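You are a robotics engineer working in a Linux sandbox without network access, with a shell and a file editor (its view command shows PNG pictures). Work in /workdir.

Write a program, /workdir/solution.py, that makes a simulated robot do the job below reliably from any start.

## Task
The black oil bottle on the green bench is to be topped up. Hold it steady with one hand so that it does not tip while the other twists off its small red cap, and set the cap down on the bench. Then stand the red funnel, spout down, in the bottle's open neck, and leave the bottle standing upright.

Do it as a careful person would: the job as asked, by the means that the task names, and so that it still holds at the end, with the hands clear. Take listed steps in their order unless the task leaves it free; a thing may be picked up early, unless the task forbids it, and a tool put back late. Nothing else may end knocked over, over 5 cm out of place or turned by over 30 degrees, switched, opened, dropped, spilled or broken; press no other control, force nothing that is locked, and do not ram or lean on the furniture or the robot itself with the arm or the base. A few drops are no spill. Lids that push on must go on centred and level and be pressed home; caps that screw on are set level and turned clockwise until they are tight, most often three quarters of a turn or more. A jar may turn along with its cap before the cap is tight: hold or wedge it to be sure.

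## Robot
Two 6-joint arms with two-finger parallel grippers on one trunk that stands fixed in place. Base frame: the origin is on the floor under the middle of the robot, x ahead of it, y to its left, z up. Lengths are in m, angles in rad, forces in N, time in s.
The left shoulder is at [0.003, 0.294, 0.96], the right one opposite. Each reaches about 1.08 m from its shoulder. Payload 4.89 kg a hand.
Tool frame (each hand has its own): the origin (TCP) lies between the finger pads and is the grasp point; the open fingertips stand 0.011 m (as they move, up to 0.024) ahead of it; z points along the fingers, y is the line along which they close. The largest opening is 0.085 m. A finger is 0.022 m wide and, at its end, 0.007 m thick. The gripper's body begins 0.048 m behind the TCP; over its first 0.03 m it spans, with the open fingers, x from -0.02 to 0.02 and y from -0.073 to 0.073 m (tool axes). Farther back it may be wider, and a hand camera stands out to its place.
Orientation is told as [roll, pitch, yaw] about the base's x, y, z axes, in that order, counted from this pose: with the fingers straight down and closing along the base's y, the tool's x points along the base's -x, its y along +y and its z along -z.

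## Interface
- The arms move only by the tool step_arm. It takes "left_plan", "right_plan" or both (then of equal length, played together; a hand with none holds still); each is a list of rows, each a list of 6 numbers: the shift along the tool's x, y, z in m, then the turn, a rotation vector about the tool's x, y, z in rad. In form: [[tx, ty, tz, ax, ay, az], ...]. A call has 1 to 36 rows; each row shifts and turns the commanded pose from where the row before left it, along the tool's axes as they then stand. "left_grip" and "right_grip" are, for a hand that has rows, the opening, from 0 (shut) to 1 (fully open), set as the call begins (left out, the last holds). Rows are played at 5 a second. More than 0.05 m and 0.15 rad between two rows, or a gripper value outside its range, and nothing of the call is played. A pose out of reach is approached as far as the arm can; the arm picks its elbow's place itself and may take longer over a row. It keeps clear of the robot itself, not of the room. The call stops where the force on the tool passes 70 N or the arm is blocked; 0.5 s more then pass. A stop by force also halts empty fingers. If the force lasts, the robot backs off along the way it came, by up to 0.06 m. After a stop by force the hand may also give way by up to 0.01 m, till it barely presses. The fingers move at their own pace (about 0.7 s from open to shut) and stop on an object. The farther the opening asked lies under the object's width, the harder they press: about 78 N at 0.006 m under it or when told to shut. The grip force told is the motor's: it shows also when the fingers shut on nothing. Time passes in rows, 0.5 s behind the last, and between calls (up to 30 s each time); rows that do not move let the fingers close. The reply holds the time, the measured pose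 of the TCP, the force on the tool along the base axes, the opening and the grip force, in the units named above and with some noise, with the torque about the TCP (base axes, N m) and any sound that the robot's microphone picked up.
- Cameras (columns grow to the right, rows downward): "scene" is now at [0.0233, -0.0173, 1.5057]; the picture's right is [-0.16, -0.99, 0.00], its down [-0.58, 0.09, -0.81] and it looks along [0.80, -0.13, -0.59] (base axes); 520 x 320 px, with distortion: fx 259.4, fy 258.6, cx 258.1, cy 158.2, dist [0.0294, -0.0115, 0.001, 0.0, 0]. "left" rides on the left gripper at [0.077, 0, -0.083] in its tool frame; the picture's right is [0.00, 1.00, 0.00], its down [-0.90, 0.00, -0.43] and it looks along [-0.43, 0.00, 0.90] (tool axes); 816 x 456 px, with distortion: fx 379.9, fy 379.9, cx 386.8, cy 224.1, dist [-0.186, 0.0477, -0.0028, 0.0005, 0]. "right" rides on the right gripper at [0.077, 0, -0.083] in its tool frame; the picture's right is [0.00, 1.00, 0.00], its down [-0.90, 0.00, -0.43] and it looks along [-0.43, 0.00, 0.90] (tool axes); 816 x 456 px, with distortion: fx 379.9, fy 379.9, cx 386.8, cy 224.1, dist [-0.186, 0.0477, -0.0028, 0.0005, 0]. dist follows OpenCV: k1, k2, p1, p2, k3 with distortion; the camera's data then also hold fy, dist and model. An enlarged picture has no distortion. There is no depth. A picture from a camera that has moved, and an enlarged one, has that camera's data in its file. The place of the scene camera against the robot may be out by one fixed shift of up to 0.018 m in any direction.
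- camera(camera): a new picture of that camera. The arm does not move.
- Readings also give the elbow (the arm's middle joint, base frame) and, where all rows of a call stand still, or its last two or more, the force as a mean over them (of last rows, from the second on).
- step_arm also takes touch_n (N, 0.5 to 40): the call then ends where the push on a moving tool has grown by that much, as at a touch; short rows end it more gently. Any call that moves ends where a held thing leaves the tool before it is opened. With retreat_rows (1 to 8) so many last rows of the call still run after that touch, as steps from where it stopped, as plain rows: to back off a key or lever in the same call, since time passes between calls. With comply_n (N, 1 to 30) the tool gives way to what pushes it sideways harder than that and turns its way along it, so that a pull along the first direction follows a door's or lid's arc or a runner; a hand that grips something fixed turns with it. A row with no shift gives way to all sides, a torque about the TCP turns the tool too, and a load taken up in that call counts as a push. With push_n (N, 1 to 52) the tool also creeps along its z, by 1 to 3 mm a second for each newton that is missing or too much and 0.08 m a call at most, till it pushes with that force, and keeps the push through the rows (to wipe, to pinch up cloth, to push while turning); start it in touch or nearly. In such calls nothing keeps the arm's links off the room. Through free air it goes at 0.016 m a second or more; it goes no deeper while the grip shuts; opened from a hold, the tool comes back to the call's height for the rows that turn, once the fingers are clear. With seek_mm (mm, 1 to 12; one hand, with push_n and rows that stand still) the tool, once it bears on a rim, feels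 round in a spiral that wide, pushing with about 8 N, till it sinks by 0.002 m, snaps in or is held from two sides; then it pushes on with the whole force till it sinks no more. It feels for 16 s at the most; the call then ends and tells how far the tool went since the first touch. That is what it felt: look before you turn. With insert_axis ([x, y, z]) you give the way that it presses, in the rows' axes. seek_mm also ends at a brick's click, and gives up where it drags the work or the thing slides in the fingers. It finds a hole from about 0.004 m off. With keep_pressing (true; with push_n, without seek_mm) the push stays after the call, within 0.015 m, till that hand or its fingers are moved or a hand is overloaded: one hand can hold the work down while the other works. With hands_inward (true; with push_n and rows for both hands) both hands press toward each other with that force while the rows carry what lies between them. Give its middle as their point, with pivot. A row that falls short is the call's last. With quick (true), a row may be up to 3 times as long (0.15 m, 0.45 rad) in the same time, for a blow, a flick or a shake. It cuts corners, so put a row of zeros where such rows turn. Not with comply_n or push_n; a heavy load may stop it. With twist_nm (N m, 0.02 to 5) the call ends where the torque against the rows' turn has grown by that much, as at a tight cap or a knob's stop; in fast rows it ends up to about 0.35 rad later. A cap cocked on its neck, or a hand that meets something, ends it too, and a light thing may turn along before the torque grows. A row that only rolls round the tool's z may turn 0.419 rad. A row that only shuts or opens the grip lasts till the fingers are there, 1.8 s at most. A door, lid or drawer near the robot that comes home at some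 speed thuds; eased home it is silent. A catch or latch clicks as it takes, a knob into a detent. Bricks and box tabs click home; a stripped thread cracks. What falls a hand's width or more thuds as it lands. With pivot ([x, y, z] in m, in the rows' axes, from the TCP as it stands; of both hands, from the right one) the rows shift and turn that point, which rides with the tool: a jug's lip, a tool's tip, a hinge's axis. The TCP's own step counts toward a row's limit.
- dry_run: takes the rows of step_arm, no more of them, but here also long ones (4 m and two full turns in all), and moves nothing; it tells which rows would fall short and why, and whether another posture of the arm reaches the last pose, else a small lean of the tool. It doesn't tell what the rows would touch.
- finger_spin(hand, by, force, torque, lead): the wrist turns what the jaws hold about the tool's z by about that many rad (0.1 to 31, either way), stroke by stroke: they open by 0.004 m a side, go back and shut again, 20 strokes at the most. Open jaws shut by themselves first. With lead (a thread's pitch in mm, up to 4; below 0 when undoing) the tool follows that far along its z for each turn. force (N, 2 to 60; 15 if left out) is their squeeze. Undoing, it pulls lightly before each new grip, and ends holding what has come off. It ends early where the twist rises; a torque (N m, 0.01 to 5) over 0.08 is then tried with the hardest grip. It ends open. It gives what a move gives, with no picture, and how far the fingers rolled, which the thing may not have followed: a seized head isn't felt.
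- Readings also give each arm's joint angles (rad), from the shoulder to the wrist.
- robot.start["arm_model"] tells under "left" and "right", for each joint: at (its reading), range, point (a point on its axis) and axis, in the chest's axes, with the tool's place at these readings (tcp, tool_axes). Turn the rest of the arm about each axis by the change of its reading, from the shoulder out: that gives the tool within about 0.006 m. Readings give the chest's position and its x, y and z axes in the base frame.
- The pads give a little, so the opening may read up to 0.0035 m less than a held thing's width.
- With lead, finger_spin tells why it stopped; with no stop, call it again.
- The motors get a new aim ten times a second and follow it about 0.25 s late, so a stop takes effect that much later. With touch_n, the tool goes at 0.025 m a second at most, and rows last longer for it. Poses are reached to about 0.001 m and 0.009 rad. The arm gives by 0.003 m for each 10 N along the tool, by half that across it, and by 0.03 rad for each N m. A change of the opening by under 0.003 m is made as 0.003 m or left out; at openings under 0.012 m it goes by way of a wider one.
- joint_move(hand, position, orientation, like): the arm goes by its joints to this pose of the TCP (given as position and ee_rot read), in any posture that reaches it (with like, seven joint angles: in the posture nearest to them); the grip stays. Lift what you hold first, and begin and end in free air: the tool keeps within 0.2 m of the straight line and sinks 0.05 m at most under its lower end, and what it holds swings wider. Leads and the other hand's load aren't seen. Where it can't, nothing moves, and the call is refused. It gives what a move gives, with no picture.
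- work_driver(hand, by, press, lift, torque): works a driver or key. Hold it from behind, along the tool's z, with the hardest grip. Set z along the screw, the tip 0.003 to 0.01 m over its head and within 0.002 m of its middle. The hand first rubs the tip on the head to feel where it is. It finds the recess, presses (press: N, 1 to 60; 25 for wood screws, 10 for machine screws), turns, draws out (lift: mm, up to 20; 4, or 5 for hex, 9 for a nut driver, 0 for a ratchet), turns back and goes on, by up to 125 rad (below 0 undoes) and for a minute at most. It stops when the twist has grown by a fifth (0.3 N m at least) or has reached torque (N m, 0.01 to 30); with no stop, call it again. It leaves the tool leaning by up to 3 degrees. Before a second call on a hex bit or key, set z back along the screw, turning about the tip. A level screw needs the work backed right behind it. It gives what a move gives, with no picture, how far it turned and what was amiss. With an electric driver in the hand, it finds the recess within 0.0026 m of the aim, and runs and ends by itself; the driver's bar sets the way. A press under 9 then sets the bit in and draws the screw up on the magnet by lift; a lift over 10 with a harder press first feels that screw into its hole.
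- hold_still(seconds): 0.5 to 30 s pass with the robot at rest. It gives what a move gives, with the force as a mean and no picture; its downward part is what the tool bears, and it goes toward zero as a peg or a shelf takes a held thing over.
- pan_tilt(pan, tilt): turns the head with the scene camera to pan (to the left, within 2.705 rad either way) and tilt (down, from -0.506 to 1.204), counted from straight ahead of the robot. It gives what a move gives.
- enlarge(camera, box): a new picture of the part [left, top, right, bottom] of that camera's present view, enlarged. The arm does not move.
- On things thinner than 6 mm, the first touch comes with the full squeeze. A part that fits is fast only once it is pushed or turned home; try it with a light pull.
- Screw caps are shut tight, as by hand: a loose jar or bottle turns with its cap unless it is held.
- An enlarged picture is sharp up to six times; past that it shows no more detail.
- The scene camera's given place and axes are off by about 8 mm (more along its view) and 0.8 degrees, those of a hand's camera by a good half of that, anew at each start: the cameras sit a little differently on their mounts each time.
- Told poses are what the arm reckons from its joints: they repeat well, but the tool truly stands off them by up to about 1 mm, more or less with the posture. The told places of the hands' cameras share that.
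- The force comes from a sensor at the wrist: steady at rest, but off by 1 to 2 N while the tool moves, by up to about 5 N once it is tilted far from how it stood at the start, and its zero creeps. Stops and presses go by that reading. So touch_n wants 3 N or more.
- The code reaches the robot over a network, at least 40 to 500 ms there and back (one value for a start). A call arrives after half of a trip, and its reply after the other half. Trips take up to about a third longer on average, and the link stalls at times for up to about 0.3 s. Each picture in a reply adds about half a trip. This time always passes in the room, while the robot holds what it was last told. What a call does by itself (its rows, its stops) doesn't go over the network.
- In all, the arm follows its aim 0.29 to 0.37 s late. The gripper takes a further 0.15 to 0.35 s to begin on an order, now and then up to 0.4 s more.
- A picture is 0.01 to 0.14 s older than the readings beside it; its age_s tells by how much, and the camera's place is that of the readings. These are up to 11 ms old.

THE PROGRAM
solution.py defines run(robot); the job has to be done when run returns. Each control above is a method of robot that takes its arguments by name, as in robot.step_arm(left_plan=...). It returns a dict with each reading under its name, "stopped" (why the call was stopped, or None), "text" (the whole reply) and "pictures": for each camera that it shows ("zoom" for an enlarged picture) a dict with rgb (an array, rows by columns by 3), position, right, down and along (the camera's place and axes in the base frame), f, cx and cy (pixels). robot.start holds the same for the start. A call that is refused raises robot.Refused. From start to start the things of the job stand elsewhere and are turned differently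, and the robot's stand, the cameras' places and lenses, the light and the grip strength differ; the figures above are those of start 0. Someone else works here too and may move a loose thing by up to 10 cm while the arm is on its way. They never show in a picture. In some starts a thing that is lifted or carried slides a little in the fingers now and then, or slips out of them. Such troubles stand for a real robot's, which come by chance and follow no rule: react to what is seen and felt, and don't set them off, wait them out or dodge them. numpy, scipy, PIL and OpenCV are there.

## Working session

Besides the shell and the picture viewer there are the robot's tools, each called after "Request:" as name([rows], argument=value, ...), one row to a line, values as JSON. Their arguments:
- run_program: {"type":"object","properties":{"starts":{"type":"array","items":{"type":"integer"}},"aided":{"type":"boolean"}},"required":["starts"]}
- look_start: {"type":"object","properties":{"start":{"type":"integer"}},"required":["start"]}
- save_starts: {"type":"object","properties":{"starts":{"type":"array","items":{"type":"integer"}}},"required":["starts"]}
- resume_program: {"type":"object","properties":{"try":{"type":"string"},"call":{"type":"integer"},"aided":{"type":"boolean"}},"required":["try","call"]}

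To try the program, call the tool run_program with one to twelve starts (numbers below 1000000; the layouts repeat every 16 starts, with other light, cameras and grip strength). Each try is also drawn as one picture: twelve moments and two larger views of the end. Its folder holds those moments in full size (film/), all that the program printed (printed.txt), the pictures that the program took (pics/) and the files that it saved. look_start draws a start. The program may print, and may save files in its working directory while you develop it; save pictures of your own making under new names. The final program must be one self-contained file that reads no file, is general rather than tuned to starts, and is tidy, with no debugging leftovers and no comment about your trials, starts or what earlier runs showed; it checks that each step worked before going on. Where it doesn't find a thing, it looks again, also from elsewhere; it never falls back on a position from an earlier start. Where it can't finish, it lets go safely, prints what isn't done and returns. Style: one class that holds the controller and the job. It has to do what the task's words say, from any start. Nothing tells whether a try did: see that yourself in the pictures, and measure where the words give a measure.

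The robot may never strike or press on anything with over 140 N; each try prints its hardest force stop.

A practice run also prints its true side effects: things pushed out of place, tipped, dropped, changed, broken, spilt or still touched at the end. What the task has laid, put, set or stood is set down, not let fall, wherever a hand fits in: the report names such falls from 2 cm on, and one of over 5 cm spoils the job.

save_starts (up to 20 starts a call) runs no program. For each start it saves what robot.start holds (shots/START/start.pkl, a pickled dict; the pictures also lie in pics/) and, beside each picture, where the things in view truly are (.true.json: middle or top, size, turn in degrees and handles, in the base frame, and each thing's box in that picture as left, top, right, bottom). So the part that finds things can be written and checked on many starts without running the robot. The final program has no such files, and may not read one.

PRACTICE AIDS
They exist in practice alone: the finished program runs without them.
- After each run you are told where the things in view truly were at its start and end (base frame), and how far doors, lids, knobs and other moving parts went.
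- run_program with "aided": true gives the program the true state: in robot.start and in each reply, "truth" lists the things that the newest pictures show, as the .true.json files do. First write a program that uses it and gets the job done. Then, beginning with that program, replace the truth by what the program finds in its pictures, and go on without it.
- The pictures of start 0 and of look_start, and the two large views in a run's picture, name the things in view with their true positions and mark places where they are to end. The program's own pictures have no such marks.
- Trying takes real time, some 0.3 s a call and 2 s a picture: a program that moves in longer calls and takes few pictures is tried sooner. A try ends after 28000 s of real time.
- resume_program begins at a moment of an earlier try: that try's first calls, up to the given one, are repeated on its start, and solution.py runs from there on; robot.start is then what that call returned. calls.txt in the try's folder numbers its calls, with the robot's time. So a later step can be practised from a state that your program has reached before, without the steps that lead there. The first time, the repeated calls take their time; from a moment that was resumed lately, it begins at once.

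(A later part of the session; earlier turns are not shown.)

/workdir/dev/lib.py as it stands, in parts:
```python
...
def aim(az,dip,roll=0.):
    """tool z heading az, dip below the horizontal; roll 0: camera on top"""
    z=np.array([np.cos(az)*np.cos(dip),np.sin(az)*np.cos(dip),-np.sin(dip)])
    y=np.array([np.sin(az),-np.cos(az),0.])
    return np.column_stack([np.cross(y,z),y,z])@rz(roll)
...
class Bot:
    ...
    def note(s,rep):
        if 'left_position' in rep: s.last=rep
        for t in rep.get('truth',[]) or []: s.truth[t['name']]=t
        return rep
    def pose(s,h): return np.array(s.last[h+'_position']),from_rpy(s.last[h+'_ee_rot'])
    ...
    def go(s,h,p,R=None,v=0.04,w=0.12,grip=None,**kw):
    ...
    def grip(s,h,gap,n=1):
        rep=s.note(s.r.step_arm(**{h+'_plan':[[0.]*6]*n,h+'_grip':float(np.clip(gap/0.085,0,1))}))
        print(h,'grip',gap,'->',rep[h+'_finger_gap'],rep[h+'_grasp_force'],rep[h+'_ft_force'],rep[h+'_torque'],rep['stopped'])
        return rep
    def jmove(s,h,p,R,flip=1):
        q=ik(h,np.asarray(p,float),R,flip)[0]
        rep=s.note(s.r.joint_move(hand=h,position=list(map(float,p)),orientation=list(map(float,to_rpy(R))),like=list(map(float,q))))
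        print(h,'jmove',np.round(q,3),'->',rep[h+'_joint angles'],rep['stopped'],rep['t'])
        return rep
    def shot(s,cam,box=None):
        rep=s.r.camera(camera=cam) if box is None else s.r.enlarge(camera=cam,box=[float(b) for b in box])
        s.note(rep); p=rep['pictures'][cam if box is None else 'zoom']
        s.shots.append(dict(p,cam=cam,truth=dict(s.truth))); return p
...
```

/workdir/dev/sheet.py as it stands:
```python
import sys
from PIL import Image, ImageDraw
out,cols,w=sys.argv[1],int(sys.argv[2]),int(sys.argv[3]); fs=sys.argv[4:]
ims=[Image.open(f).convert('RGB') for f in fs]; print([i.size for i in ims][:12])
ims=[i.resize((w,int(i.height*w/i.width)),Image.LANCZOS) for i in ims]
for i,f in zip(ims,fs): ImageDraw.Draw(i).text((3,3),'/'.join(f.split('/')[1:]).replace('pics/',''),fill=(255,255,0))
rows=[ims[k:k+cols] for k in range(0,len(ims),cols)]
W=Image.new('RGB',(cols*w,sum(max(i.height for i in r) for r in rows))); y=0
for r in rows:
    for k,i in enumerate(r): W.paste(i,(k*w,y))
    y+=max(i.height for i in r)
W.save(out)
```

```bash
cd /workdir; head -18 runs/007_start1/printed.txt | cut -c1-230; P=runs/007_start1/pics; python3 dev/sheet.py pics/s.png 3 560 $(ls $P/*.png | tail -n 14 | head -12)
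```

```text
right t 75.7 err mm [0.1 0.  0.5] rot 0.003 F [-3.5, 1.5, 5.3] T [0.26, 0.83, -0.11] gap 0.085 0.1 q [0.92, 0.642, 0.0, 1.384, 0.473, -2.719, -0.009]
right t 78.7 err mm [-0.5 -0.3 -0.1] rot 0.004 F [-4.2, 2.1, 4.7] T [-0.22, 0.53, -0.5] gap 0.085 0.0 q [-0.117, 0.321, 0.0, 1.913, 0.466, -1.065, -0.094]
right t 81.1 err mm [-0.2  0.1 -0.5] rot 0.006 F [-4.6, 1.9, 4.3] T [-0.21, 0.45, -0.48] gap 0.085 0.1 q [0.0, 0.634, 0.0, 1.545, 0.415, -1.182, -0.079]
   TRUTH [('way oil bottle', [0.772, 0.04, 0.961], 167.0, 0, [0.85, 1.073]), ('funnel', [0.84, -0.201, 0.912], -94.0, 0, [0.85, 0.975])]
right grip 0.03 -> 0.0304 0.1 [-4.4, 1.6, 4.4] [-0.19, 0.47, -0.43] None
right grip 0.0 -> 0.0183 60.6 [-4.4, 1.8, 4.4] [-0.18, 0.49, -0.45] None
   TRUTH [('way oil bottle', [0.772, 0.04, 0.961], 167.0, 0, [0.85, 1.073]), ('funnel', [0.84, -0.201, 0.913], -94.0, 0, [0.85, 0.975])]
right t 87.0 err mm [ 0.7 -0.5 -0. ] rot 0.003 F [-4.2, 1.8, 3.5] T [-0.17, 0.42, -0.46] gap 0.0183 60.8 q [-0.002, 0.56, 0.0, 1.489, 0.29, -1.175, -0.072]
   TRUTH [('way oil bottle', [0.772, 0.04, 0.961], 167.0, 0, [0.85, 1.073]), ('funnel', [0.841, -0.202, 0.973], -94.0, 0, [0.91, 1.036])]
right t 91.2 err mm [0.2 0.2 0.2] rot 0.009 F [-4.4, 1.5, 4.8] T [-0.32, 0.61, -0.53] gap 0.0183 61.1 q [-0.08, 0.569, 0.0, 1.531, 0.522, -0.885, -1.501]
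   TRUTH [('way oil bottle', [0.772, 0.04, 0.961], 167.0, 0, [0.85, 1.073]), ('funnel', [0.855, -0.211, 1.026], -127.0, 86, [0.935, 1.117])]
ik (array([ 0.16594334,  0.63306145,  0.        ,  1.35649984,  0.72050723,
       -0.62403151, -2.89418207]), np.float64(0.6365118473449857), array([ 0.63905658, -0.18715117,  1.14324362]), array([ 0.66836676, -0.18224219,  1.0477616 ]))
right t 95.3 err mm [ 0.3 -0.1 -0.1] rot 0.005 F [-4.3, 2.0, 6.4] T [-0.63, 0.61, -0.62] gap 0.0148 54.3 q [-0.162, 0.621, 0.0, 1.475, 0.913, -0.48, -2.557]
   TRUTH [('way oil bottle', [0.772, 0.04, 0.961], 167.0, 0, [0.85, 1.073]), ('funnel', [0.817, -0.213, 1.08], 166.0, 163, [0.997, 1.164])]
left t 98.5 err mm [-0.1  0.5  0.5] rot 0.003 F [0.3, -1.1, 1.0] T [0.19, 0.13, 0.07] gap 0.085 0.2 q [-0.168, 0.117, 0.0, 1.639, 2.093, 0.845, -1.087]
right t 100.3 err mm [-0.2  0.4  0.2] rot 0.002 F [-3.6, 1.7, 6.7] T [-0.75, 0.45, -0.51] gap 0.0148 53.7 q [0.026, 0.438, 0.0, 1.585, 0.827, -0.496, -2.806]
right t 101.8 err mm [ 0.1 -0.6 -0.1] rot 0.004 F [-4.3, 1.9, 6.4] T [-0.72, 0.45, -0.62] gap 0.0148 54.4 q [0.166, 0.588, 0.0, 1.295, 0.614, -0.627, -2.892]
[(816, 456), (816, 456), (816, 456), (816, 456), (816, 456), (816, 456), (816, 456), (816, 456), (816, 456), (816, 456), (816, 456), (816, 456)]
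```

View /workdir/pics/s.png

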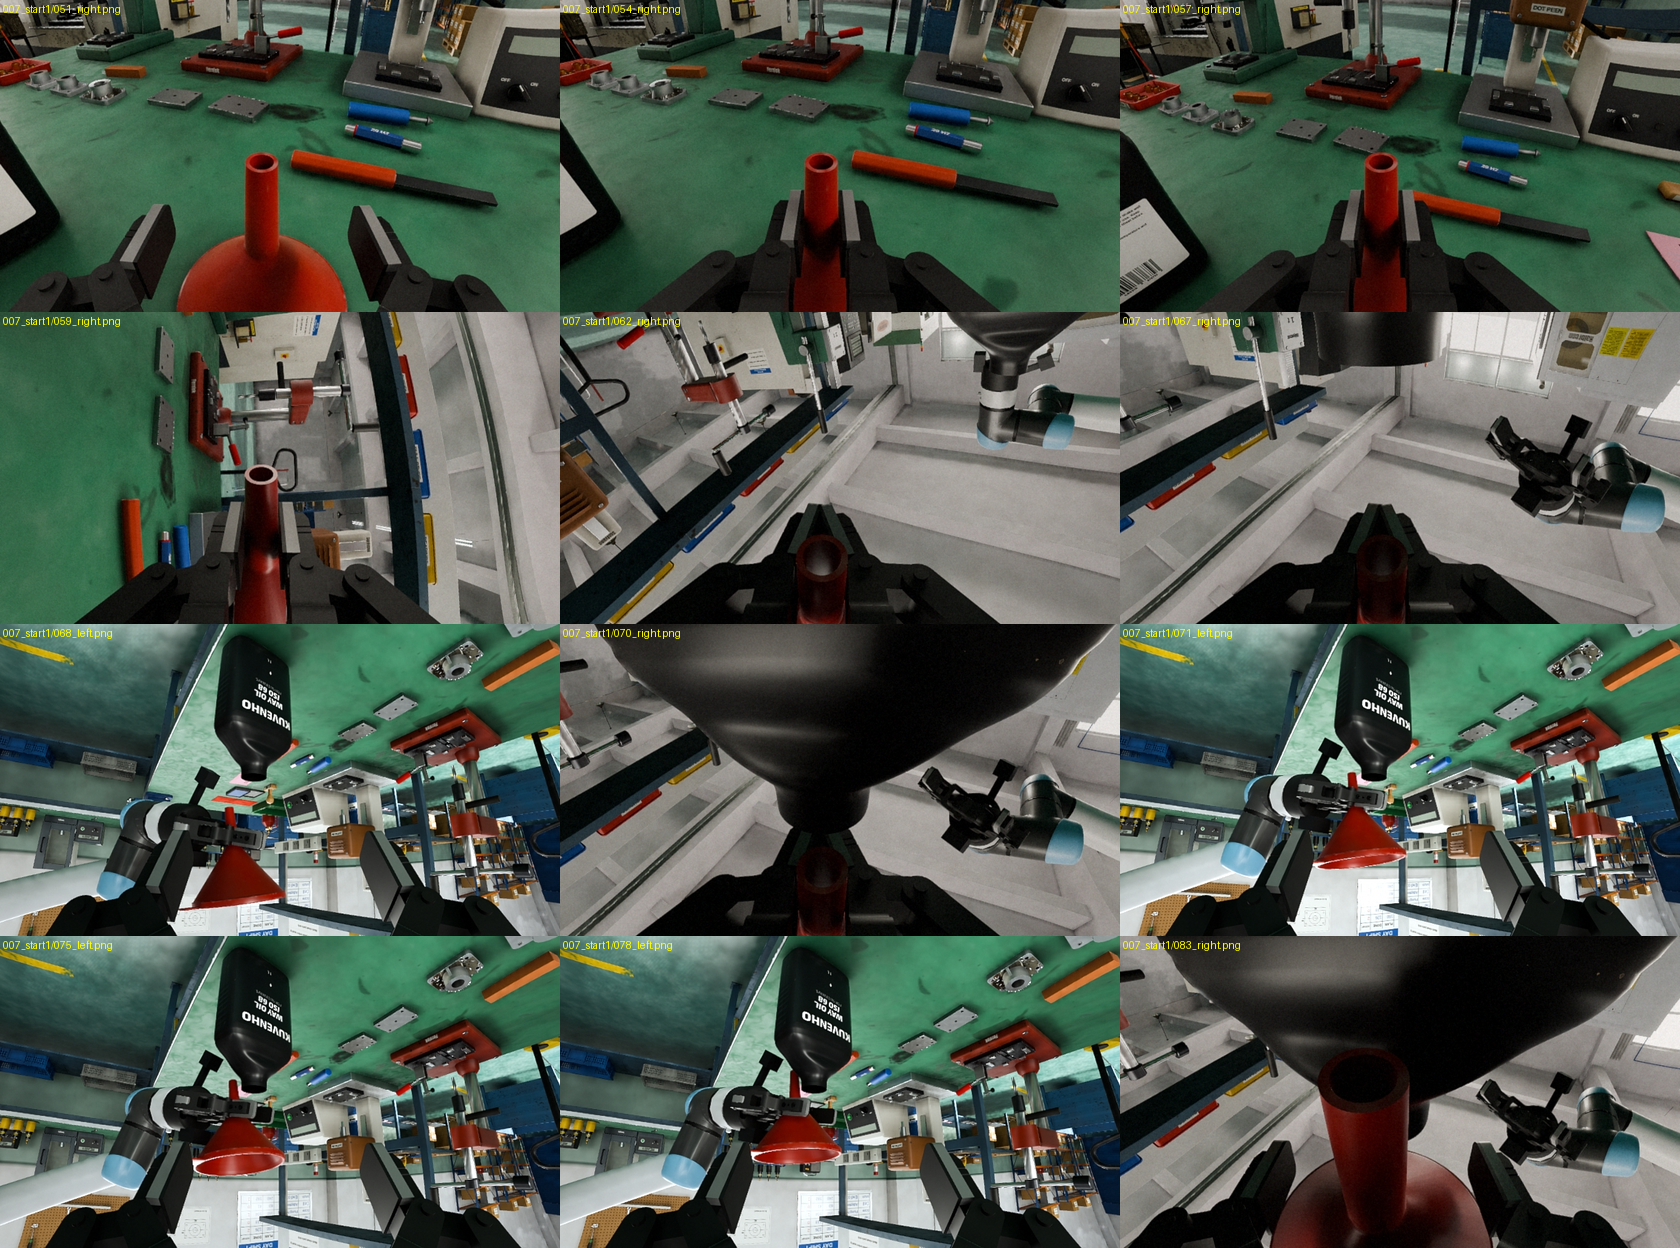

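```bash
cd /workdir; cat > dev/e4.py <<'E'
import io, contextlib
def run(robot):
    b=Bot(robot); T=b.truth
    def inhand(tag):
        f=T['funnel']; p,R=b.pose('right')
        out.append(f"{tag:10s} in hand mm {np.round(R.T@(np.array(f['centre'])-p)*1000,1)} tilt {f['tilt']} gap {b.last['right_finger_gap']} f {b.last['right_grasp_force']}")
    out=[]; d=np.radians(10); first=True
    with contextlib.redirect_stdout(io.StringIO()):
      for ahead,h,gap in ((0.007,0.088,0.0),(0.014,0.090,0.0),(0.012,0.090,0.012),(0.012,0.094,0.012)):
        f=T['funnel']; a=np.radians(f['yaw']); F=np.array(f['centre'])[:2]-0.01*np.array([np.cos(a),np.sin(a)])
        if f['tilt']>3: break
        R=aim(0.4,d); z=R[:,2]; G=np.r_[F,0.85+h]-ahead*z
        if first: b.jmove('right',G-0.13*z+[0,0,0.04],R,-1); b.shot('right'); first=False
        out.append(f'--- ahead {ahead} h {h} gap {gap}')
        b.go('right',G,R,v=0.02); inhand('open')
        b.grip('right',0.03); b.grip('right',gap); inhand('shut'); b.shot('right')
        H=G+[0,0,0.07]; b.go('right',H,R,v=0.015); inhand('lift')
        for r in (-1.5,-2.85,-1.5,0):
            b.go('right',H,aim(0.4,d,r),w=0.1); inhand(f'roll {r}')
            if r==-2.85: b.shot('right')
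        b.go('right',G,R,v=0.008,touch_n=4); b.grip('right',0.06); inhand('rel'); b.go('right',G-0.05*z+[0,0,0.01],R); b.shot('right')
    print('\n'.join(out))
E
cat dev/lib.py dev/e4.py > solution.py
```

```text
(no output)
```

Request:
run_program(starts=[1,2,0], aided=true)

```text
start 1: the program ran to its end; ended at 34 s after 16 calls; force stops 0; side effects: none; picture: runs/008_start1/film.png
truly, at the start (base frame, m): way oil bottle middle [0.769, 0.174, 0.961], turned -153.0 degrees; funnel middle [0.84, -0.201, 0.912], turned -94.0 degrees; lid middle [0.769, 0.174, 1.065], turned -153.0 degrees
truly, at the end (base frame, m): way oil bottle middle [0.769, 0.174, 0.961], turned -153.0 degrees; funnel middle [1.054, -0.123, 0.921], turned 109.0 degrees; flat file middle [1.004, -0.27, 0.86], turned -86.0 degrees; plug gauge middle [1.09, -0.255, 0.858], turned -95.0 degrees; burred adapter plate middle [1.098, -0.04, 0.855], turned -94.0 degrees; hand countersink middle [1.158, -0.266, 0.862], turned -82.0 degrees; lid middle [0.769, 0.174, 1.065], turned -153.0 degrees; job card middle [1.02, -0.53, 0.851], turned -87.0 degrees; drilled adapter plate middle [1.088, 0.08, 0.855], turned -87.0 degrees
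--- ahead 0.007 h 0.088 gap 0.0
open       in hand mm [-26.8   8.3   7.2] tilt 0 gap 0.085 f 0.1
shut       in hand mm [-25.6   9.5   7.6] tilt 0 gap 0.0183 f 60.2
lift       in hand mm [-26.5   9.3   6.7] tilt 1 gap 0.0179 f 20.3
roll -1.5  in hand mm [-26.9   9.2   7.4] tilt 84 gap 0.0179 f 60.9
roll -2.85 in hand mm [ 37.9 -33.2 241.1] tilt 10 gap 0.0 f 48.5
roll -1.5  in hand mm [-24.4 -45.  241.6] tilt 11 gap 0.0 f 49.0
roll 0     in hand mm [-48.   20.4 241.3] tilt 11 gap 0.0 f 48.4
rel        in hand mm [ 21.   21.  229.3] tilt 11 gap 0.0601 f 0.1

start 2: the program ran to its end; ended at 132 s after 58 calls; force stops 0; side effects: none; picture: runs/008_start2/film.png
truly, at the start (base frame, m): way oil bottle middle [0.835, 0.134, 0.961], turned 179.0 degrees; funnel middle [0.769, -0.233, 0.912], turned 58.0 degrees
truly, at the end (base frame, m): way oil bottle middle [0.835, 0.134, 0.961], turned 179.0 degrees; funnel middle [0.766, -0.233, 0.912], turned 59.0 degrees; flat file middle [0.954, -0.27, 0.86], turned -86.0 degrees; plug gauge middle [1.04, -0.255, 0.858], turned -95.0 degrees; job card middle [0.97, -0.53, 0.851], turned -87.0 degrees; hand countersink middle [1.108, -0.266, 0.862], turned -82.0 degrees; lid middle [0.835, 0.134, 1.065], turned 179.0 degrees
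--- ahead 0.007 h 0.088 gap 0.0
open       in hand mm [-24.4  -4.8  18.6] tilt 0 gap 0.0851 f 0.1
shut       in hand mm [-23.1  -5.6  19. ] tilt 0 gap 0.0184 f 71.7
lift       in hand mm [-23.3  -5.7  19.2] tilt 0 gap 0.0184 f 71.6
roll -1.5  in hand mm [-23.   -6.3  19.1] tilt 84 gap 0.0184 f 71.5
roll -2.85 in hand mm [-23.1  -6.   19.2] tilt 154 gap 0.0184 f 71.6
roll -1.5  in hand mm [-23.7  -5.9  19.1] tilt 84 gap 0.0184 f 71.4
roll 0     in hand mm [-23.4  -6.5  19.3] tilt 0 gap 0.0184 f 72.2
rel        in hand mm [-24.3  -6.   18.8] tilt 0 gap 0.06 f 0.1
--- ahead 0.014 h 0.09 gap 0.0
open       in hand mm [-26.6  -5.3  26.6] tilt 0 gap 0.06 f 0.0
shut       in hand mm [-25.4  -6.1  26.8] tilt 0 gap 0.0184 f 71.3
lift       in hand mm [-26.2  -5.7  27. ] tilt 1 gap 0.0184 f 71.7
roll -1.5  in hand mm [-25.6  -6.6  27. ] tilt 84 gap 0.0184 f 71.0
roll -2.85 in hand mm [-25.8  -6.   27.5] tilt 154 gap 0.0184 f 72.0
roll -1.5  in hand mm [-25.6  -6.2  27.7] tilt 85 gap 0.0184 f 71.7
roll 0     in hand mm [-25.7  -6.7  27.1] tilt 0 gap 0.0179 f 71.6
rel        in hand mm [-27.2  -5.6  27.5] tilt 0 gap 0.06 f 0.0
--- ahead 0.012 h 0.09 gap 0.012
open       in hand mm [-26.4  -6.6  24.4] tilt 0 gap 0.06 f 0.0
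shut       in hand mm [-25.4  -5.7  23.9] tilt 0 gap 0.0179 f 49.8
lift       in hand mm [-25.7  -5.9  24.6] tilt 1 gap 0.0179 f 49.8
roll -1.5  in hand mm [-25.3  -6.2  24.6] tilt 84 gap 0.0179 f 49.5
roll -2.85 in hand mm [-25.6  -6.1  24.1] tilt 154 gap 0.0179 f 50.0
roll -1.5  in hand mm [-25.   -5.7  24.3] tilt 84 gap 0.0179 f 49.6
roll 0     in hand mm [-26.2  -6.8  24.6] tilt 0 gap 0.0179 f 49.2
rel        in hand mm [-26.1  -6.1  24.8] tilt 0 gap 0.06 f 0.1
--- ahead 0.012 h 0.094 gap 0.012
open       in hand mm [-29.8  -5.6  25. ] tilt 0 gap 0.06 f 0.0
shut       in hand mm [-28.7  -5.7  24.8] tilt 0 gap 0.0179 f 43.4
lift       in hand mm [-29.6  -5.9  24.9] tilt 0 gap 0.0179 f 43.7
roll -1.5  in hand mm [-29.2  -6.   24.8] tilt 84 gap 0.0179 f 43.4
roll -2.85 in hand mm [-28.7  -5.6  25.3] tilt 154 gap 0.0179 f 43.7
roll -1.5  in hand mm [-28.9  -6.   25.1] tilt 85 gap 0.0179 f 43.6
roll 0     in hand mm [-29.1  -6.1  25. ] tilt 0 gap 0.0179 f 43.6
rel        in hand mm [-30.4  -6.3  25.4] tilt 0 gap 0.0596 f 0.0

start 0: the program ran to its end; ended at 147 s after 58 calls; force stops 0; side effects: none; picture: runs/008_start0/film.png
truly, at the start (base frame, m): way oil bottle middle [0.859, 0.113, 0.961], turned -140.0 degrees; funnel middle [0.856, -0.252, 0.912], turned 109.0 degrees
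truly, at the end (base frame, m): way oil bottle middle [0.859, 0.113, 0.961], turned -140.0 degrees; funnel middle [0.856, -0.253, 0.912], turned 109.0 degrees; flat file middle [1.004, -0.27, 0.86], turned -86.0 degrees; plug gauge middle [1.09, -0.255, 0.858], turned -95.0 degrees; burred adapter plate middle [1.001, -0.04, 0.855], turned -94.0 degrees; job card middle [1.02, -0.53, 0.851], turned -87.0 degrees; hand countersink middle [1.158, -0.266, 0.862], turned -82.0 degrees; lid middle [0.859, 0.113, 1.065], turned -140.0 degrees; drilled adapter plate middle [0.991, 0.08, 0.855], turned -87.0 degrees; rubber stamp middle [1.15, -0.55, 0.889], turned -90.0 degrees
--- ahead 0.007 h 0.088 gap 0.0
open       in hand mm [-25.6  -9.   12.6] tilt 0 gap 0.0853 f 0.2
shut       in hand mm [-24.4  -9.2  12.7] tilt 0 gap 0.0184 f 77.9
lift       in hand mm [-24.7  -9.4  12.7] tilt 1 gap 0.0184 f 77.6
roll -1.5  in hand mm [-24.9 -11.2  13.1] tilt 84 gap 0.0184 f 78.0
roll -2.85 in hand mm [-23.3 -10.6  12.9] tilt 154 gap 0.0184 f 77.6
roll -1.5  in hand mm [-24.5 -11.1  12.2] tilt 84 gap 0.0184 f 77.7
roll 0     in hand mm [-25.3  -9.1  12.9] tilt 1 gap 0.0184 f 78.1
rel        in hand mm [-25.3  -9.9  12.5] tilt 0 gap 0.0605 f 0.0
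--- ahead 0.014 h 0.09 gap 0.0
open       in hand mm [-27.8  -9.4  19.2] tilt 0 gap 0.0605 f 0.0
shut       in hand mm [-26.9  -9.8  18.5] tilt 0 gap 0.0184 f 77.6
lift       in hand mm [-27.3 -10.1  19.1] tilt 0 gap 0.0184 f 78.2
roll -1.5  in hand mm [-26.9 -10.1  19. ] tilt 84 gap 0.0184 f 77.7
roll -2.85 in hand mm [-26.3 -10.7  18.8] tilt 154 gap 0.0184 f 77.8
roll -1.5  in hand mm [-27.  -10.1  19.1] tilt 84 gap 0.0184 f 78.2
roll 0     in hand mm [-27.5  -9.1  19.2] tilt 0 gap 0.0184 f 77.8
rel        in hand mm [-27.4  -9.2  18.5] tilt 0 gap 0.0599 f 0.0
--- ahead 0.012 h 0.09 gap 0.012
open       in hand mm [-28.1 -10.3  17.3] tilt 0 gap 0.0599 f 0.1
shut       in hand mm [-27.   -9.8  18.2] tilt 0 gap 0.0184 f 52.8
lift       in hand mm [-27.1  -9.5  18.3] tilt 1 gap 0.0184 f 52.6
roll -1.5  in hand mm [-27.7 -10.6  18.1] tilt 84 gap 0.0184 f 52.8
roll -2.85 in hand mm [-25.8 -10.8  17.7] tilt 154 gap 0.0184 f 53.0
roll -1.5  in hand mm [-27.  -11.1  17.8] tilt 85 gap 0.0184 f 52.3
roll 0     in hand mm [-27.1  -9.4  18. ] tilt 0 gap 0.0184 f 52.6
rel        in hand mm [-28.1  -9.4  17.7] tilt 0 gap 0.0599 f 0.0
--- ahead 0.012 h 0.094 gap 0.012
open       in hand mm [-31.9  -9.5  18.2] tilt 0 gap 0.0599 f 0.0
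shut       in hand mm [-30.9  -9.6  18.3] tilt 0 gap 0.0181 f 46.0
lift       in hand mm [-31.6  -9.6  18.4] tilt 0 gap 0.0181 f 46.1
roll -1.5  in hand mm [-31.8 -10.6  18.8] tilt 84 gap 0.0181 f 46.9
roll -2.85 in hand mm [-30.  -11.   18.2] tilt 154 gap 0.0181 f 46.2
roll -1.5  in hand mm [-31.4 -11.   18.8] tilt 85 gap 0.0181 f 46.9
roll 0     in hand mm [-31.   -9.2  18.1] tilt 0 gap 0.0181 f 46.6
rel        in hand mm [-31.5  -9.1  19. ] tilt 0 gap 0.0599 f 0.1
```

View /workdir/runs/008_start1/film.png

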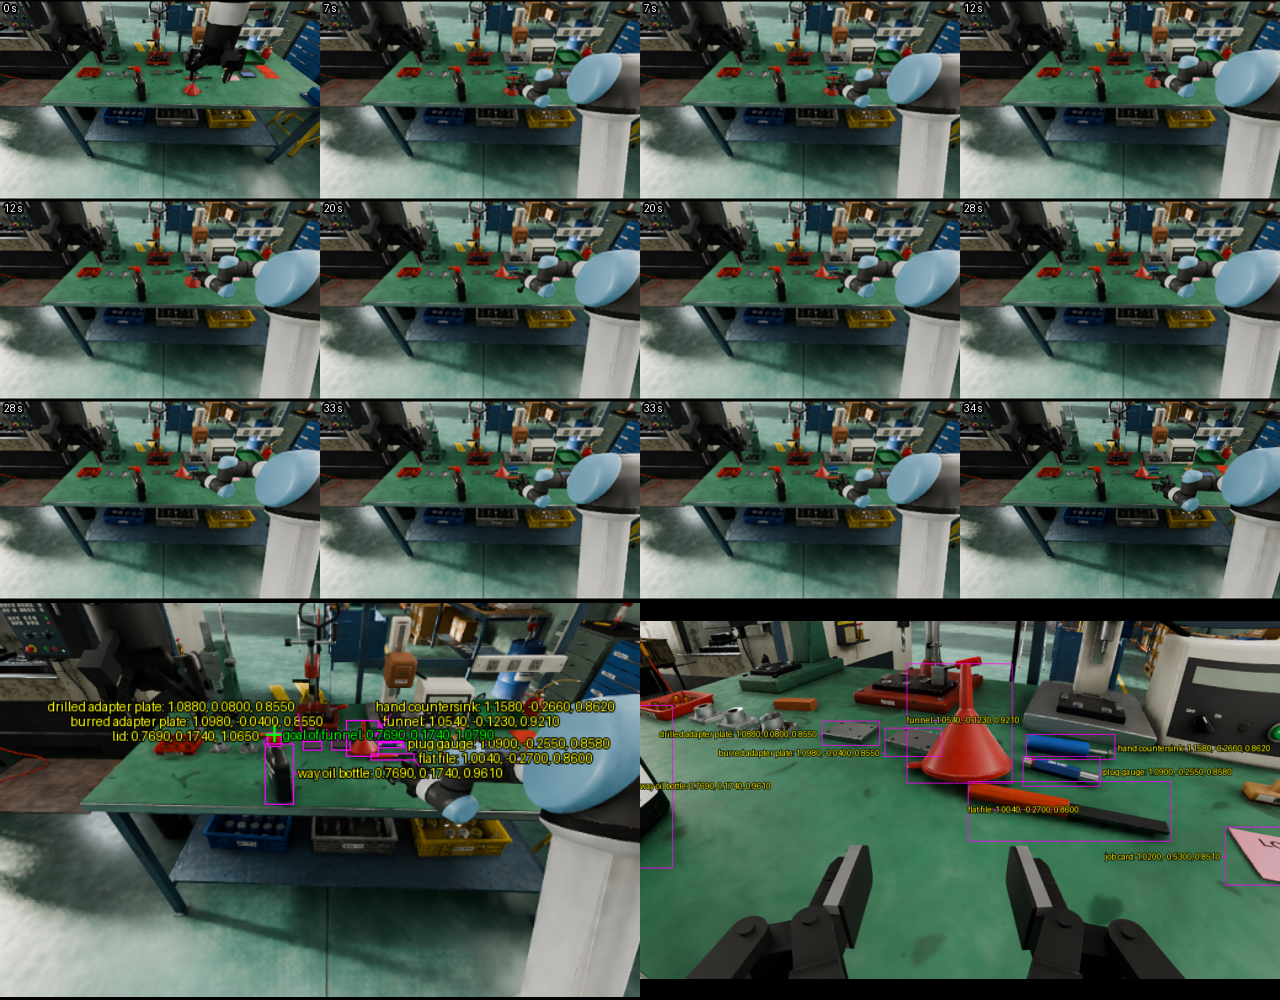

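```bash
cd /workdir; cat > dev/e5.py <<'E'
import io, contextlib
def run(robot):
    b=Bot(robot); T=b.truth; st={'k':None}
    def inhand(tag):
        f=T['funnel']; p,R=b.pose('right'); v=np.r_[R.T@(np.array(f['centre'])-p)*1000,b.last['right_finger_gap']*3000,b.last['right_grasp_force']]
        if st['k'] is None or np.abs(v-st['k']).max()>3:
            out.append(f"{b.last['t']} {tag:10s} in hand mm {np.round(v[:3],1)} tilt {f['tilt']} gap {b.last['right_finger_gap']} f {b.last['right_grasp_force']} {f['centre']} {b.last['stopped']} {[l for l in b.last['text'].split(chr(10)) if 'sound' in l or 'heard' in l]}")
            st['k']=v
        return b.last['right_finger_gap']<0.003
    out=[]; d=np.radians(10)
    def where():
        f=T['funnel']; a=np.radians(f['yaw']); return np.array(f['centre'])[:2]-0.01*np.array([np.cos(a),np.sin(a)])
    with contextlib.redirect_stdout(io.StringIO()):
        R=aim(0.3,d); z=R[:,2]; F0=where(); G=np.r_[F0,0.85+0.089]-AHEAD*z
        b.jmove('right',G-0.2*z+[0,0,0.04],R,-1); b.shot('right')
        for k in range(3):
            G=np.r_[where(),0.85+0.089]-AHEAD*z; b.go('right',G-(0.13,0.08,0.0)[k]*z,R,v=0.03); out.append(f'moved {np.round(where()-F0,3)}') if np.abs(where()-F0).max()>0.003 else 0
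        b.grip('right',0.03); b.grip('right',GAP); inhand('shut')
        H=G+[0,0,0.07]
        seq=[(G+[0,0,0.02],R),(G+[0,0,0.045],R),(H,R)]+[(H,aim(0.3,d*(1+r/1.4),r)) for r in (-0.7,-1.4,-2.1,-2.8)]+[(H+np.array([0,0.01,0.02])*k,aim(0.3,-d,-2.9)) for k in range(1,8)]
        for k,(p,Rk) in enumerate(seq):
            b.go('right',p,Rk,v=0.015,w=0.12)
            if inhand(f'step {k}'): break
        b.note(robot.hold_still(seconds=3)); inhand('still')
    print('\n'.join(out))
E
(cat dev/lib.py; echo "AHEAD=0.007; GAP=0.0"; cat dev/e5.py) > solution.py
```

```text
(no output)
```

Request:
run_program(starts=[1,3,4,5,6,7,8,9,11,13,14,15], aided=true)

```text
start 1: the program ran to its end; ended at 36 s after 22 calls; force stops 0; side effects: oil funnel is still touched; picture: runs/009_start1/film.png
truly, at the start (base frame, m): way oil bottle middle [0.769, 0.174, 0.961], turned -153.0 degrees; funnel middle [0.84, -0.201, 0.912], turned -94.0 degrees; lid middle [0.769, 0.174, 1.065], turned -153.0 degrees
truly, at the end (base frame, m): way oil bottle middle [0.769, 0.174, 0.961], turned -153.0 degrees; funnel middle [0.837, -0.119, 1.181], turned 127.0 degrees; lid middle [0.769, 0.174, 1.065], turned -153.0 degrees; flat file middle [1.004, -0.27, 0.86], turned -86.0 degrees; burred adapter plate middle [1.098, -0.04, 0.855], turned -94.0 degrees; drilled adapter plate middle [1.088, 0.08, 0.855], turned -87.0 degrees
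11.8 shut       in hand mm [-25.8   9.7   8.3] tilt 0 gap 0.0179 f 60.6 [0.84, -0.201, 0.913] None []

start 3: the program ran to its end; ended at 35 s after 22 calls; force stops 0; side effects: oil funnel is still touched; picture: runs/009_start3/film.png
truly, at the start (base frame, m): way oil bottle middle [0.95, 0.07, 0.961], turned -135.0 degrees; funnel middle [0.842, -0.092, 0.912], turned 171.0 degrees
truly, at the end (base frame, m): way oil bottle middle [0.95, 0.07, 0.961], turned -135.0 degrees; funnel middle [0.846, -0.037, 1.177], turned -143.0 degrees; lid middle [0.95, 0.07, 1.065], turned -135.0 degrees; drilled adapter plate middle [1.09, 0.048, 0.855], turned -87.0 degrees; burred adapter plate middle [1.1, -0.072, 0.855], turned -94.0 degrees; flat file middle [1.054, -0.27, 0.86], turned -86.0 degrees
11.8 shut       in hand mm [-27.6  -3.5   3.8] tilt 0 gap 0.0179 f 65.2 [0.843, -0.093, 0.913] None []

start 4: the program ran to its end; ended at 36 s after 22 calls; force stops 0; side effects: oil funnel is still touched; picture: runs/009_start4/film.png
truly, at the start (base frame, m): way oil bottle middle [0.808, 0.342, 0.961], turned -85.0 degrees; funnel middle [0.739, -0.12, 0.912], turned -122.0 degrees
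truly, at the end (base frame, m): way oil bottle middle [0.808, 0.342, 0.961], turned -85.0 degrees; funnel middle [0.768, -0.127, 1.179], turned 160.0 degrees; burred adapter plate middle [0.93, -0.04, 0.855], turned -94.0 degrees; flat file middle [0.954, -0.27, 0.86], turned -86.0 degrees; drilled adapter plate middle [0.92, 0.08, 0.855], turned -87.0 degrees; plug gauge middle [1.04, -0.255, 0.858], turned -95.0 degrees
moved [ 0.021 -0.055]
moved [ 0.032 -0.082]
moved [ 0.032 -0.082]
12.2 shut       in hand mm [-26.1   5.8   3.1] tilt 0 gap 0.0184 f 69.8 [0.77, -0.201, 0.913] None []

start 5: the program ran to its end; ended at 37 s after 22 calls; force stops 0; side effects: oil funnel is still touched; picture: runs/009_start5/film.png
truly, at the start (base frame, m): way oil bottle middle [0.857, 0.298, 0.961], turned 127.0 degrees; funnel middle [0.792, -0.041, 0.912], turned 98.0 degrees
truly, at the end (base frame, m): way oil bottle middle [0.857, 0.298, 0.961], turned 127.0 degrees; funnel middle [0.799, 0.004, 1.177], turned -58.0 degrees; lid middle [0.857, 0.298, 1.065], turned 127.0 degrees; burred adapter plate middle [0.964, 0.01, 0.855], turned -94.0 degrees; drilled adapter plate middle [0.954, 0.13, 0.855], turned -87.0 degrees; flat file middle [0.954, -0.22, 0.86], turned -86.0 degrees; milled pump housing middle [1.0, 0.28, 0.865], turned -87.0 degrees
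12.7 shut       in hand mm [-25.4 -10.1  13.4] tilt 0 gap 0.018 f 58.5 [0.792, -0.041, 0.913] None []
25.7 step 7     in hand mm [-28.6  -9.4  12.7] tilt 166 gap 0.0177 f 58.9 [0.799, -0.056, 1.058] None []

start 6: the program ran to its end; ended at 34 s after 22 calls; force stops 0; side effects: oil funnel is still touched; picture: runs/009_start6/film.png
truly, at the start (base frame, m): way oil bottle middle [0.771, 0.233, 0.961], turned 15.0 degrees; funnel middle [0.831, -0.177, 0.912], turned -128.0 degrees; lid middle [0.771, 0.233, 1.065], turned 15.0 degrees
truly, at the end (base frame, m): way oil bottle middle [0.771, 0.233, 0.961], turned 15.0 degrees; funnel middle [0.829, -0.101, 1.178], turned 166.0 degrees; lid middle [0.771, 0.233, 1.065], turned 15.0 degrees; flat file middle [1.004, -0.22, 0.86], turned -86.0 degrees; burred adapter plate middle [1.116, 0.01, 0.855], turned -94.0 degrees
11.3 shut       in hand mm [-26.9   4.8   2.9] tilt 0 gap 0.018 f 69.2 [0.83, -0.176, 0.913] None []

start 7: the program ran to its end; ended at 40 s after 22 calls; force stops 0; side effects: oil funnel is still touched; picture: runs/009_start7/film.png
truly, at the start (base frame, m): way oil bottle middle [0.879, 0.368, 0.961], turned 21.0 degrees; funnel middle [0.824, -0.22, 0.912], turned 157.0 degrees
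truly, at the end (base frame, m): way oil bottle middle [0.879, 0.368, 0.961], turned 21.0 degrees; funnel middle [0.829, -0.169, 1.176], turned -119.0 degrees; flat file middle [1.004, -0.22, 0.86], turned -86.0 degrees; plug gauge middle [1.09, -0.205, 0.858], turned -95.0 degrees; burred adapter plate middle [1.096, 0.01, 0.855], turned -94.0 degrees; hand countersink middle [1.158, -0.216, 0.862], turned -82.0 degrees
12.6 shut       in hand mm [-27.2  -5.9   3.1] tilt 0 gap 0.018 f 79.1 [0.824, -0.221, 0.913] None []

start 8: the program ran to its end; ended at 34 s after 22 calls; force stops 0; side effects: oil funnel is still touched; picture: runs/009_start8/film.png
truly, at the start (base frame, m): way oil bottle middle [0.823, 0.001, 0.961], turned 66.0 degrees; funnel middle [0.883, -0.296, 0.912], turned -167.0 degrees
truly, at the end (base frame, m): way oil bottle middle [0.823, 0.001, 0.961], turned 66.0 degrees; funnel middle [0.886, -0.234, 1.177], turned -156.0 degrees; lid middle [0.823, 0.001, 1.065], turned 66.0 degrees; flat file middle [1.054, -0.32, 0.86], turned -86.0 degrees; burred adapter plate middle [1.012, -0.09, 0.855], turned -94.0 degrees; plug gauge middle [1.14, -0.305, 0.858], turned -95.0 degrees; drilled adapter plate middle [1.002, 0.03, 0.855], turned -87.0 degrees; hand countersink middle [1.208, -0.316, 0.862], turned -82.0 degrees
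10.9 shut       in hand mm [-27.2  -1.    2.6] tilt 0 gap 0.018 f 76.0 [0.883, -0.296, 0.913] None []

start 9: the program ran to its end; ended at 36 s after 22 calls; force stops 0; side effects: oil funnel is still touched; picture: runs/009_start9/film.png
truly, at the start (base frame, m): way oil bottle middle [0.843, 0.122, 0.961], turned 42.0 degrees; funnel middle [0.899, -0.243, 0.912], turned 127.0 degrees
truly, at the end (base frame, m): way oil bottle middle [0.843, 0.122, 0.961], turned 42.0 degrees; funnel middle [0.907, -0.195, 1.173], turned -90.0 degrees; lid middle [0.843, 0.122, 1.065], turned 42.0 degrees; flat file middle [1.054, -0.27, 0.86], turned -86.0 degrees; burred adapter plate middle [1.032, -0.04, 0.855], turned -94.0 degrees; plug gauge middle [1.14, -0.255, 0.858], turned -95.0 degrees; drilled adapter plate middle [1.022, 0.08, 0.855], turned -87.0 degrees; hand countersink middle [1.208, -0.266, 0.862], turned -82.0 degrees
11.9 shut       in hand mm [-25.4  -9.8   8.6] tilt 0 gap 0.0181 f 64.8 [0.899, -0.243, 0.913] None []

start 11: the program ran to its end; ended at 38 s after 22 calls; force stops 0; side effects: oil funnel is still touched; picture: runs/009_start11/film.png
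truly, at the start (base frame, m): way oil bottle middle [0.806, 0.085, 0.961], turned 4.0 degrees; funnel middle [0.794, -0.25, 0.912], turned 97.0 degrees
truly, at the end (base frame, m): way oil bottle middle [0.806, 0.085, 0.961], turned 4.0 degrees; funnel middle [0.801, -0.206, 1.178], turned -55.0 degrees; lid middle [0.806, 0.085, 1.065], turned 4.0 degrees; flat file middle [1.004, -0.27, 0.86], turned -86.0 degrees; burred adapter plate middle [0.98, -0.04, 0.855], turned -94.0 degrees; plug gauge middle [1.09, -0.255, 0.858], turned -95.0 degrees; drilled adapter plate middle [0.97, 0.08, 0.855], turned -87.0 degrees
12.5 shut       in hand mm [-25.3 -10.   13. ] tilt 0 gap 0.018 f 65.1 [0.794, -0.25, 0.913] None []
13.8 step 0     in hand mm [-26.5  -9.8  13.5] tilt 1 gap 0.018 f 47.4 [0.794, -0.25, 0.932] None []
15.4 step 1     in hand mm [-27.  -10.   12.8] tilt 1 gap 0.018 f 64.2 [0.793, -0.25, 0.956] None []
27.7 step 8     in hand mm [-30.  -10.2  12. ] tilt 166 gap 0.0172 f 64.4 [0.8, -0.256, 1.078] None []

start 13: the program ran to its end; ended at 35 s after 22 calls; force stops 0; side effects: oil funnel is still touched; picture: runs/009_start13/film.png
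truly, at the start (base frame, m): way oil bottle middle [0.829, 0.052, 0.961], turned -113.0 degrees; funnel middle [0.9, -0.222, 0.912], turned -97.0 degrees
truly, at the end (base frame, m): way oil bottle middle [0.829, 0.052, 0.961], turned -113.0 degrees; funnel middle [0.916, -0.085, 1.179], turned 119.0 degrees; lid middle [0.829, 0.052, 1.065], turned -113.0 degrees; burred adapter plate middle [1.007, -0.09, 0.855], turned -94.0 degrees; flat file middle [1.004, -0.32, 0.86], turned -86.0 degrees; tapping crank middle [1.3, 0.03, 1.166], turned to 0.0 degrees (shut 0.0, open 360.0); tapping slide middle [1.3, 0.048, 1.107], slid to 0.0 (shut 0.0, open 0.063); milled pump housing middle [1.05, 0.18, 0.865], turned -87.0 degrees; tapping fixture clamp arm middle [1.3, -0.035, 0.946], turned to 85.0 degrees (shut 0.0, open 85.0)
truly, parts that move: tapping fixture toggle clamp turns from 0 (shut) to 85 (open) degrees: 85 at the start, 85 to 85 on the way, 85 at the end; tapping fixture clamp arm turns from 0 (shut) to 85 (open) degrees: 85 at the start, 85 to 85 on the way, 85 at the end; tapping slide slides from 0 (shut) to 63 (open) mm: 0 at the start, 0 to 0 on the way, 0 at the end; tapping crank turns from 0 (shut) to 360 (open) degrees: 0 at the start, 0 to 0 on the way, 0 at the end
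moved [0.016 0.054]
moved [0.016 0.054]
11.7 shut       in hand mm [-25.7  10.3  11. ] tilt 0 gap 0.018 f 66.5 [0.92, -0.169, 0.913] None []

start 14: the program ran to its end; ended at 40 s after 22 calls; force stops 0; side effects: oil funnel is still touched; picture: runs/009_start14/film.png
truly, at the start (base frame, m): way oil bottle middle [0.785, 0.316, 0.961], turned 83.0 degrees; funnel middle [0.822, -0.121, 0.912], turned -12.0 degrees; lid middle [0.785, 0.316, 1.065], turned 83.0 degrees
truly, at the end (base frame, m): way oil bottle middle [0.785, 0.316, 0.961], turned 83.0 degrees; funnel middle [0.82, -0.047, 1.176], turned 44.0 degrees; lid middle [0.785, 0.316, 1.065], turned 83.0 degrees; burred adapter plate middle [1.057, -0.04, 0.855], turned -94.0 degrees; drilled adapter plate middle [1.047, 0.08, 0.855], turned -87.0 degrees
13.3 shut       in hand mm [-23.6   3.7  20.2] tilt 0 gap 0.0184 f 81.5 [0.822, -0.12, 0.913] None []
32.8 step 11    in hand mm [-22.6   4.5  19.8] tilt 165 gap 0.0184 f 30.4 [0.821, -0.067, 1.137] None []
34.3 step 12    in hand mm [-22.    4.5  19.8] tilt 165 gap 0.0184 f 81.6 [0.821, -0.057, 1.155] None []

start 15: the program ran to its end; ended at 34 s after 22 calls; force stops 0; side effects: oil funnel is still touched; picture: runs/009_start15/film.png
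truly, at the start (base frame, m): way oil bottle middle [0.769, 0.306, 0.961], turned -123.0 degrees; funnel middle [0.839, -0.296, 0.912], turned -76.0 degrees; lid middle [0.769, 0.306, 1.065], turned -123.0 degrees
truly, at the end (base frame, m): way oil bottle middle [0.769, 0.306, 0.961], turned -123.0 degrees; funnel middle [0.817, -0.139, 1.179], turned 108.0 degrees; burred adapter plate middle [0.944, -0.09, 0.855], turned -94.0 degrees; flat file middle [0.954, -0.32, 0.86], turned -86.0 degrees; drilled adapter plate middle [0.934, 0.03, 0.855], turned -87.0 degrees; lid middle [0.769, 0.306, 1.065], turned -123.0 degrees; plug gauge middle [1.04, -0.305, 0.858], turned -95.0 degrees
moved [-0.011  0.043]
moved [-0.017  0.074]
moved [-0.017  0.074]
11.6 shut       in hand mm [-25.1  10.1  11.8] tilt 0 gap 0.0184 f 76.6 [0.823, -0.222, 0.913] None []
```

```bash
cd /workdir; cat > dev/e5.py <<'E'
import io, contextlib
def run(robot):
    b=Bot(robot); T=b.truth; st={'k':None}
    def inhand(tag):
        f=T['funnel']; p,R=b.pose('right'); v=np.r_[R.T@(np.array(f['centre'])-p)*1000,b.last['right_finger_gap']*3000,b.last['right_grasp_force']]
        if st['k'] is None or np.abs(v-st['k']).max()>3:
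            out.append(f"{b.last['t']} {tag:8s} {np.round(v[:3],0)} tilt {f['tilt']} gap {b.last['right_finger_gap']} f {b.last['right_grasp_force']} {f['centre']} {b.last['stopped'] or ''}")
            st['k']=v
        return np.linalg.norm(v[:3])>70
    out=[]; d=np.radians(10)
    def where():
        f=T['funnel']; a=np.radians(f['yaw']); return np.array(f['centre'])[:2]-0.01*np.array([np.cos(a),np.sin(a)])
    with contextlib.redirect_stdout(io.StringIO()):
      R=aim(0.3,d); z=R[:,2]; F0=where(); G=np.r_[F0,0.85+0.089]-AHEAD*z
      b.jmove('right',G-0.2*z+[0,0,0.04],R,-1); b.shot('right'); lost=False
      for cyc in range(3):
        for k in range(3):
            G=np.r_[where(),0.85+0.089]-AHEAD*z; b.go('right',G-(0.1,0.06,0.0)[k]*z,R,v=0.03)
        b.grip('right',0.03); b.grip('right',GAP); st['k']=None; inhand('shut')
        H=G+[0,0,0.07]
        seq=[(G+[0,0,0.03],R),(H,R)]+[(H,aim(0.3,d*(1+r/1.4),r)) for r in (-1.4,-2.8)]+[(H+np.array([0,0.02,0.04])*k,aim(0.3,-d,-2.9)) for k in range(1,4)]
        for k,(p,Rk) in enumerate(seq+seq[-2::-1]):
            b.go('right',p,Rk,v=0.015,w=0.12)
            lost=inhand(f'step {k}')
            if lost: break
        if lost: break
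        b.go('right',G,R,v=0.01,touch_n=4); b.grip('right',0.085)
        if T['funnel']['tilt']>3: break
    print('\n'.join(out))
E
(cat dev/lib.py; echo "AHEAD=0.007; GAP=0.0145"; cat dev/e5.py) > solution.py
```

```text
(no output)
```

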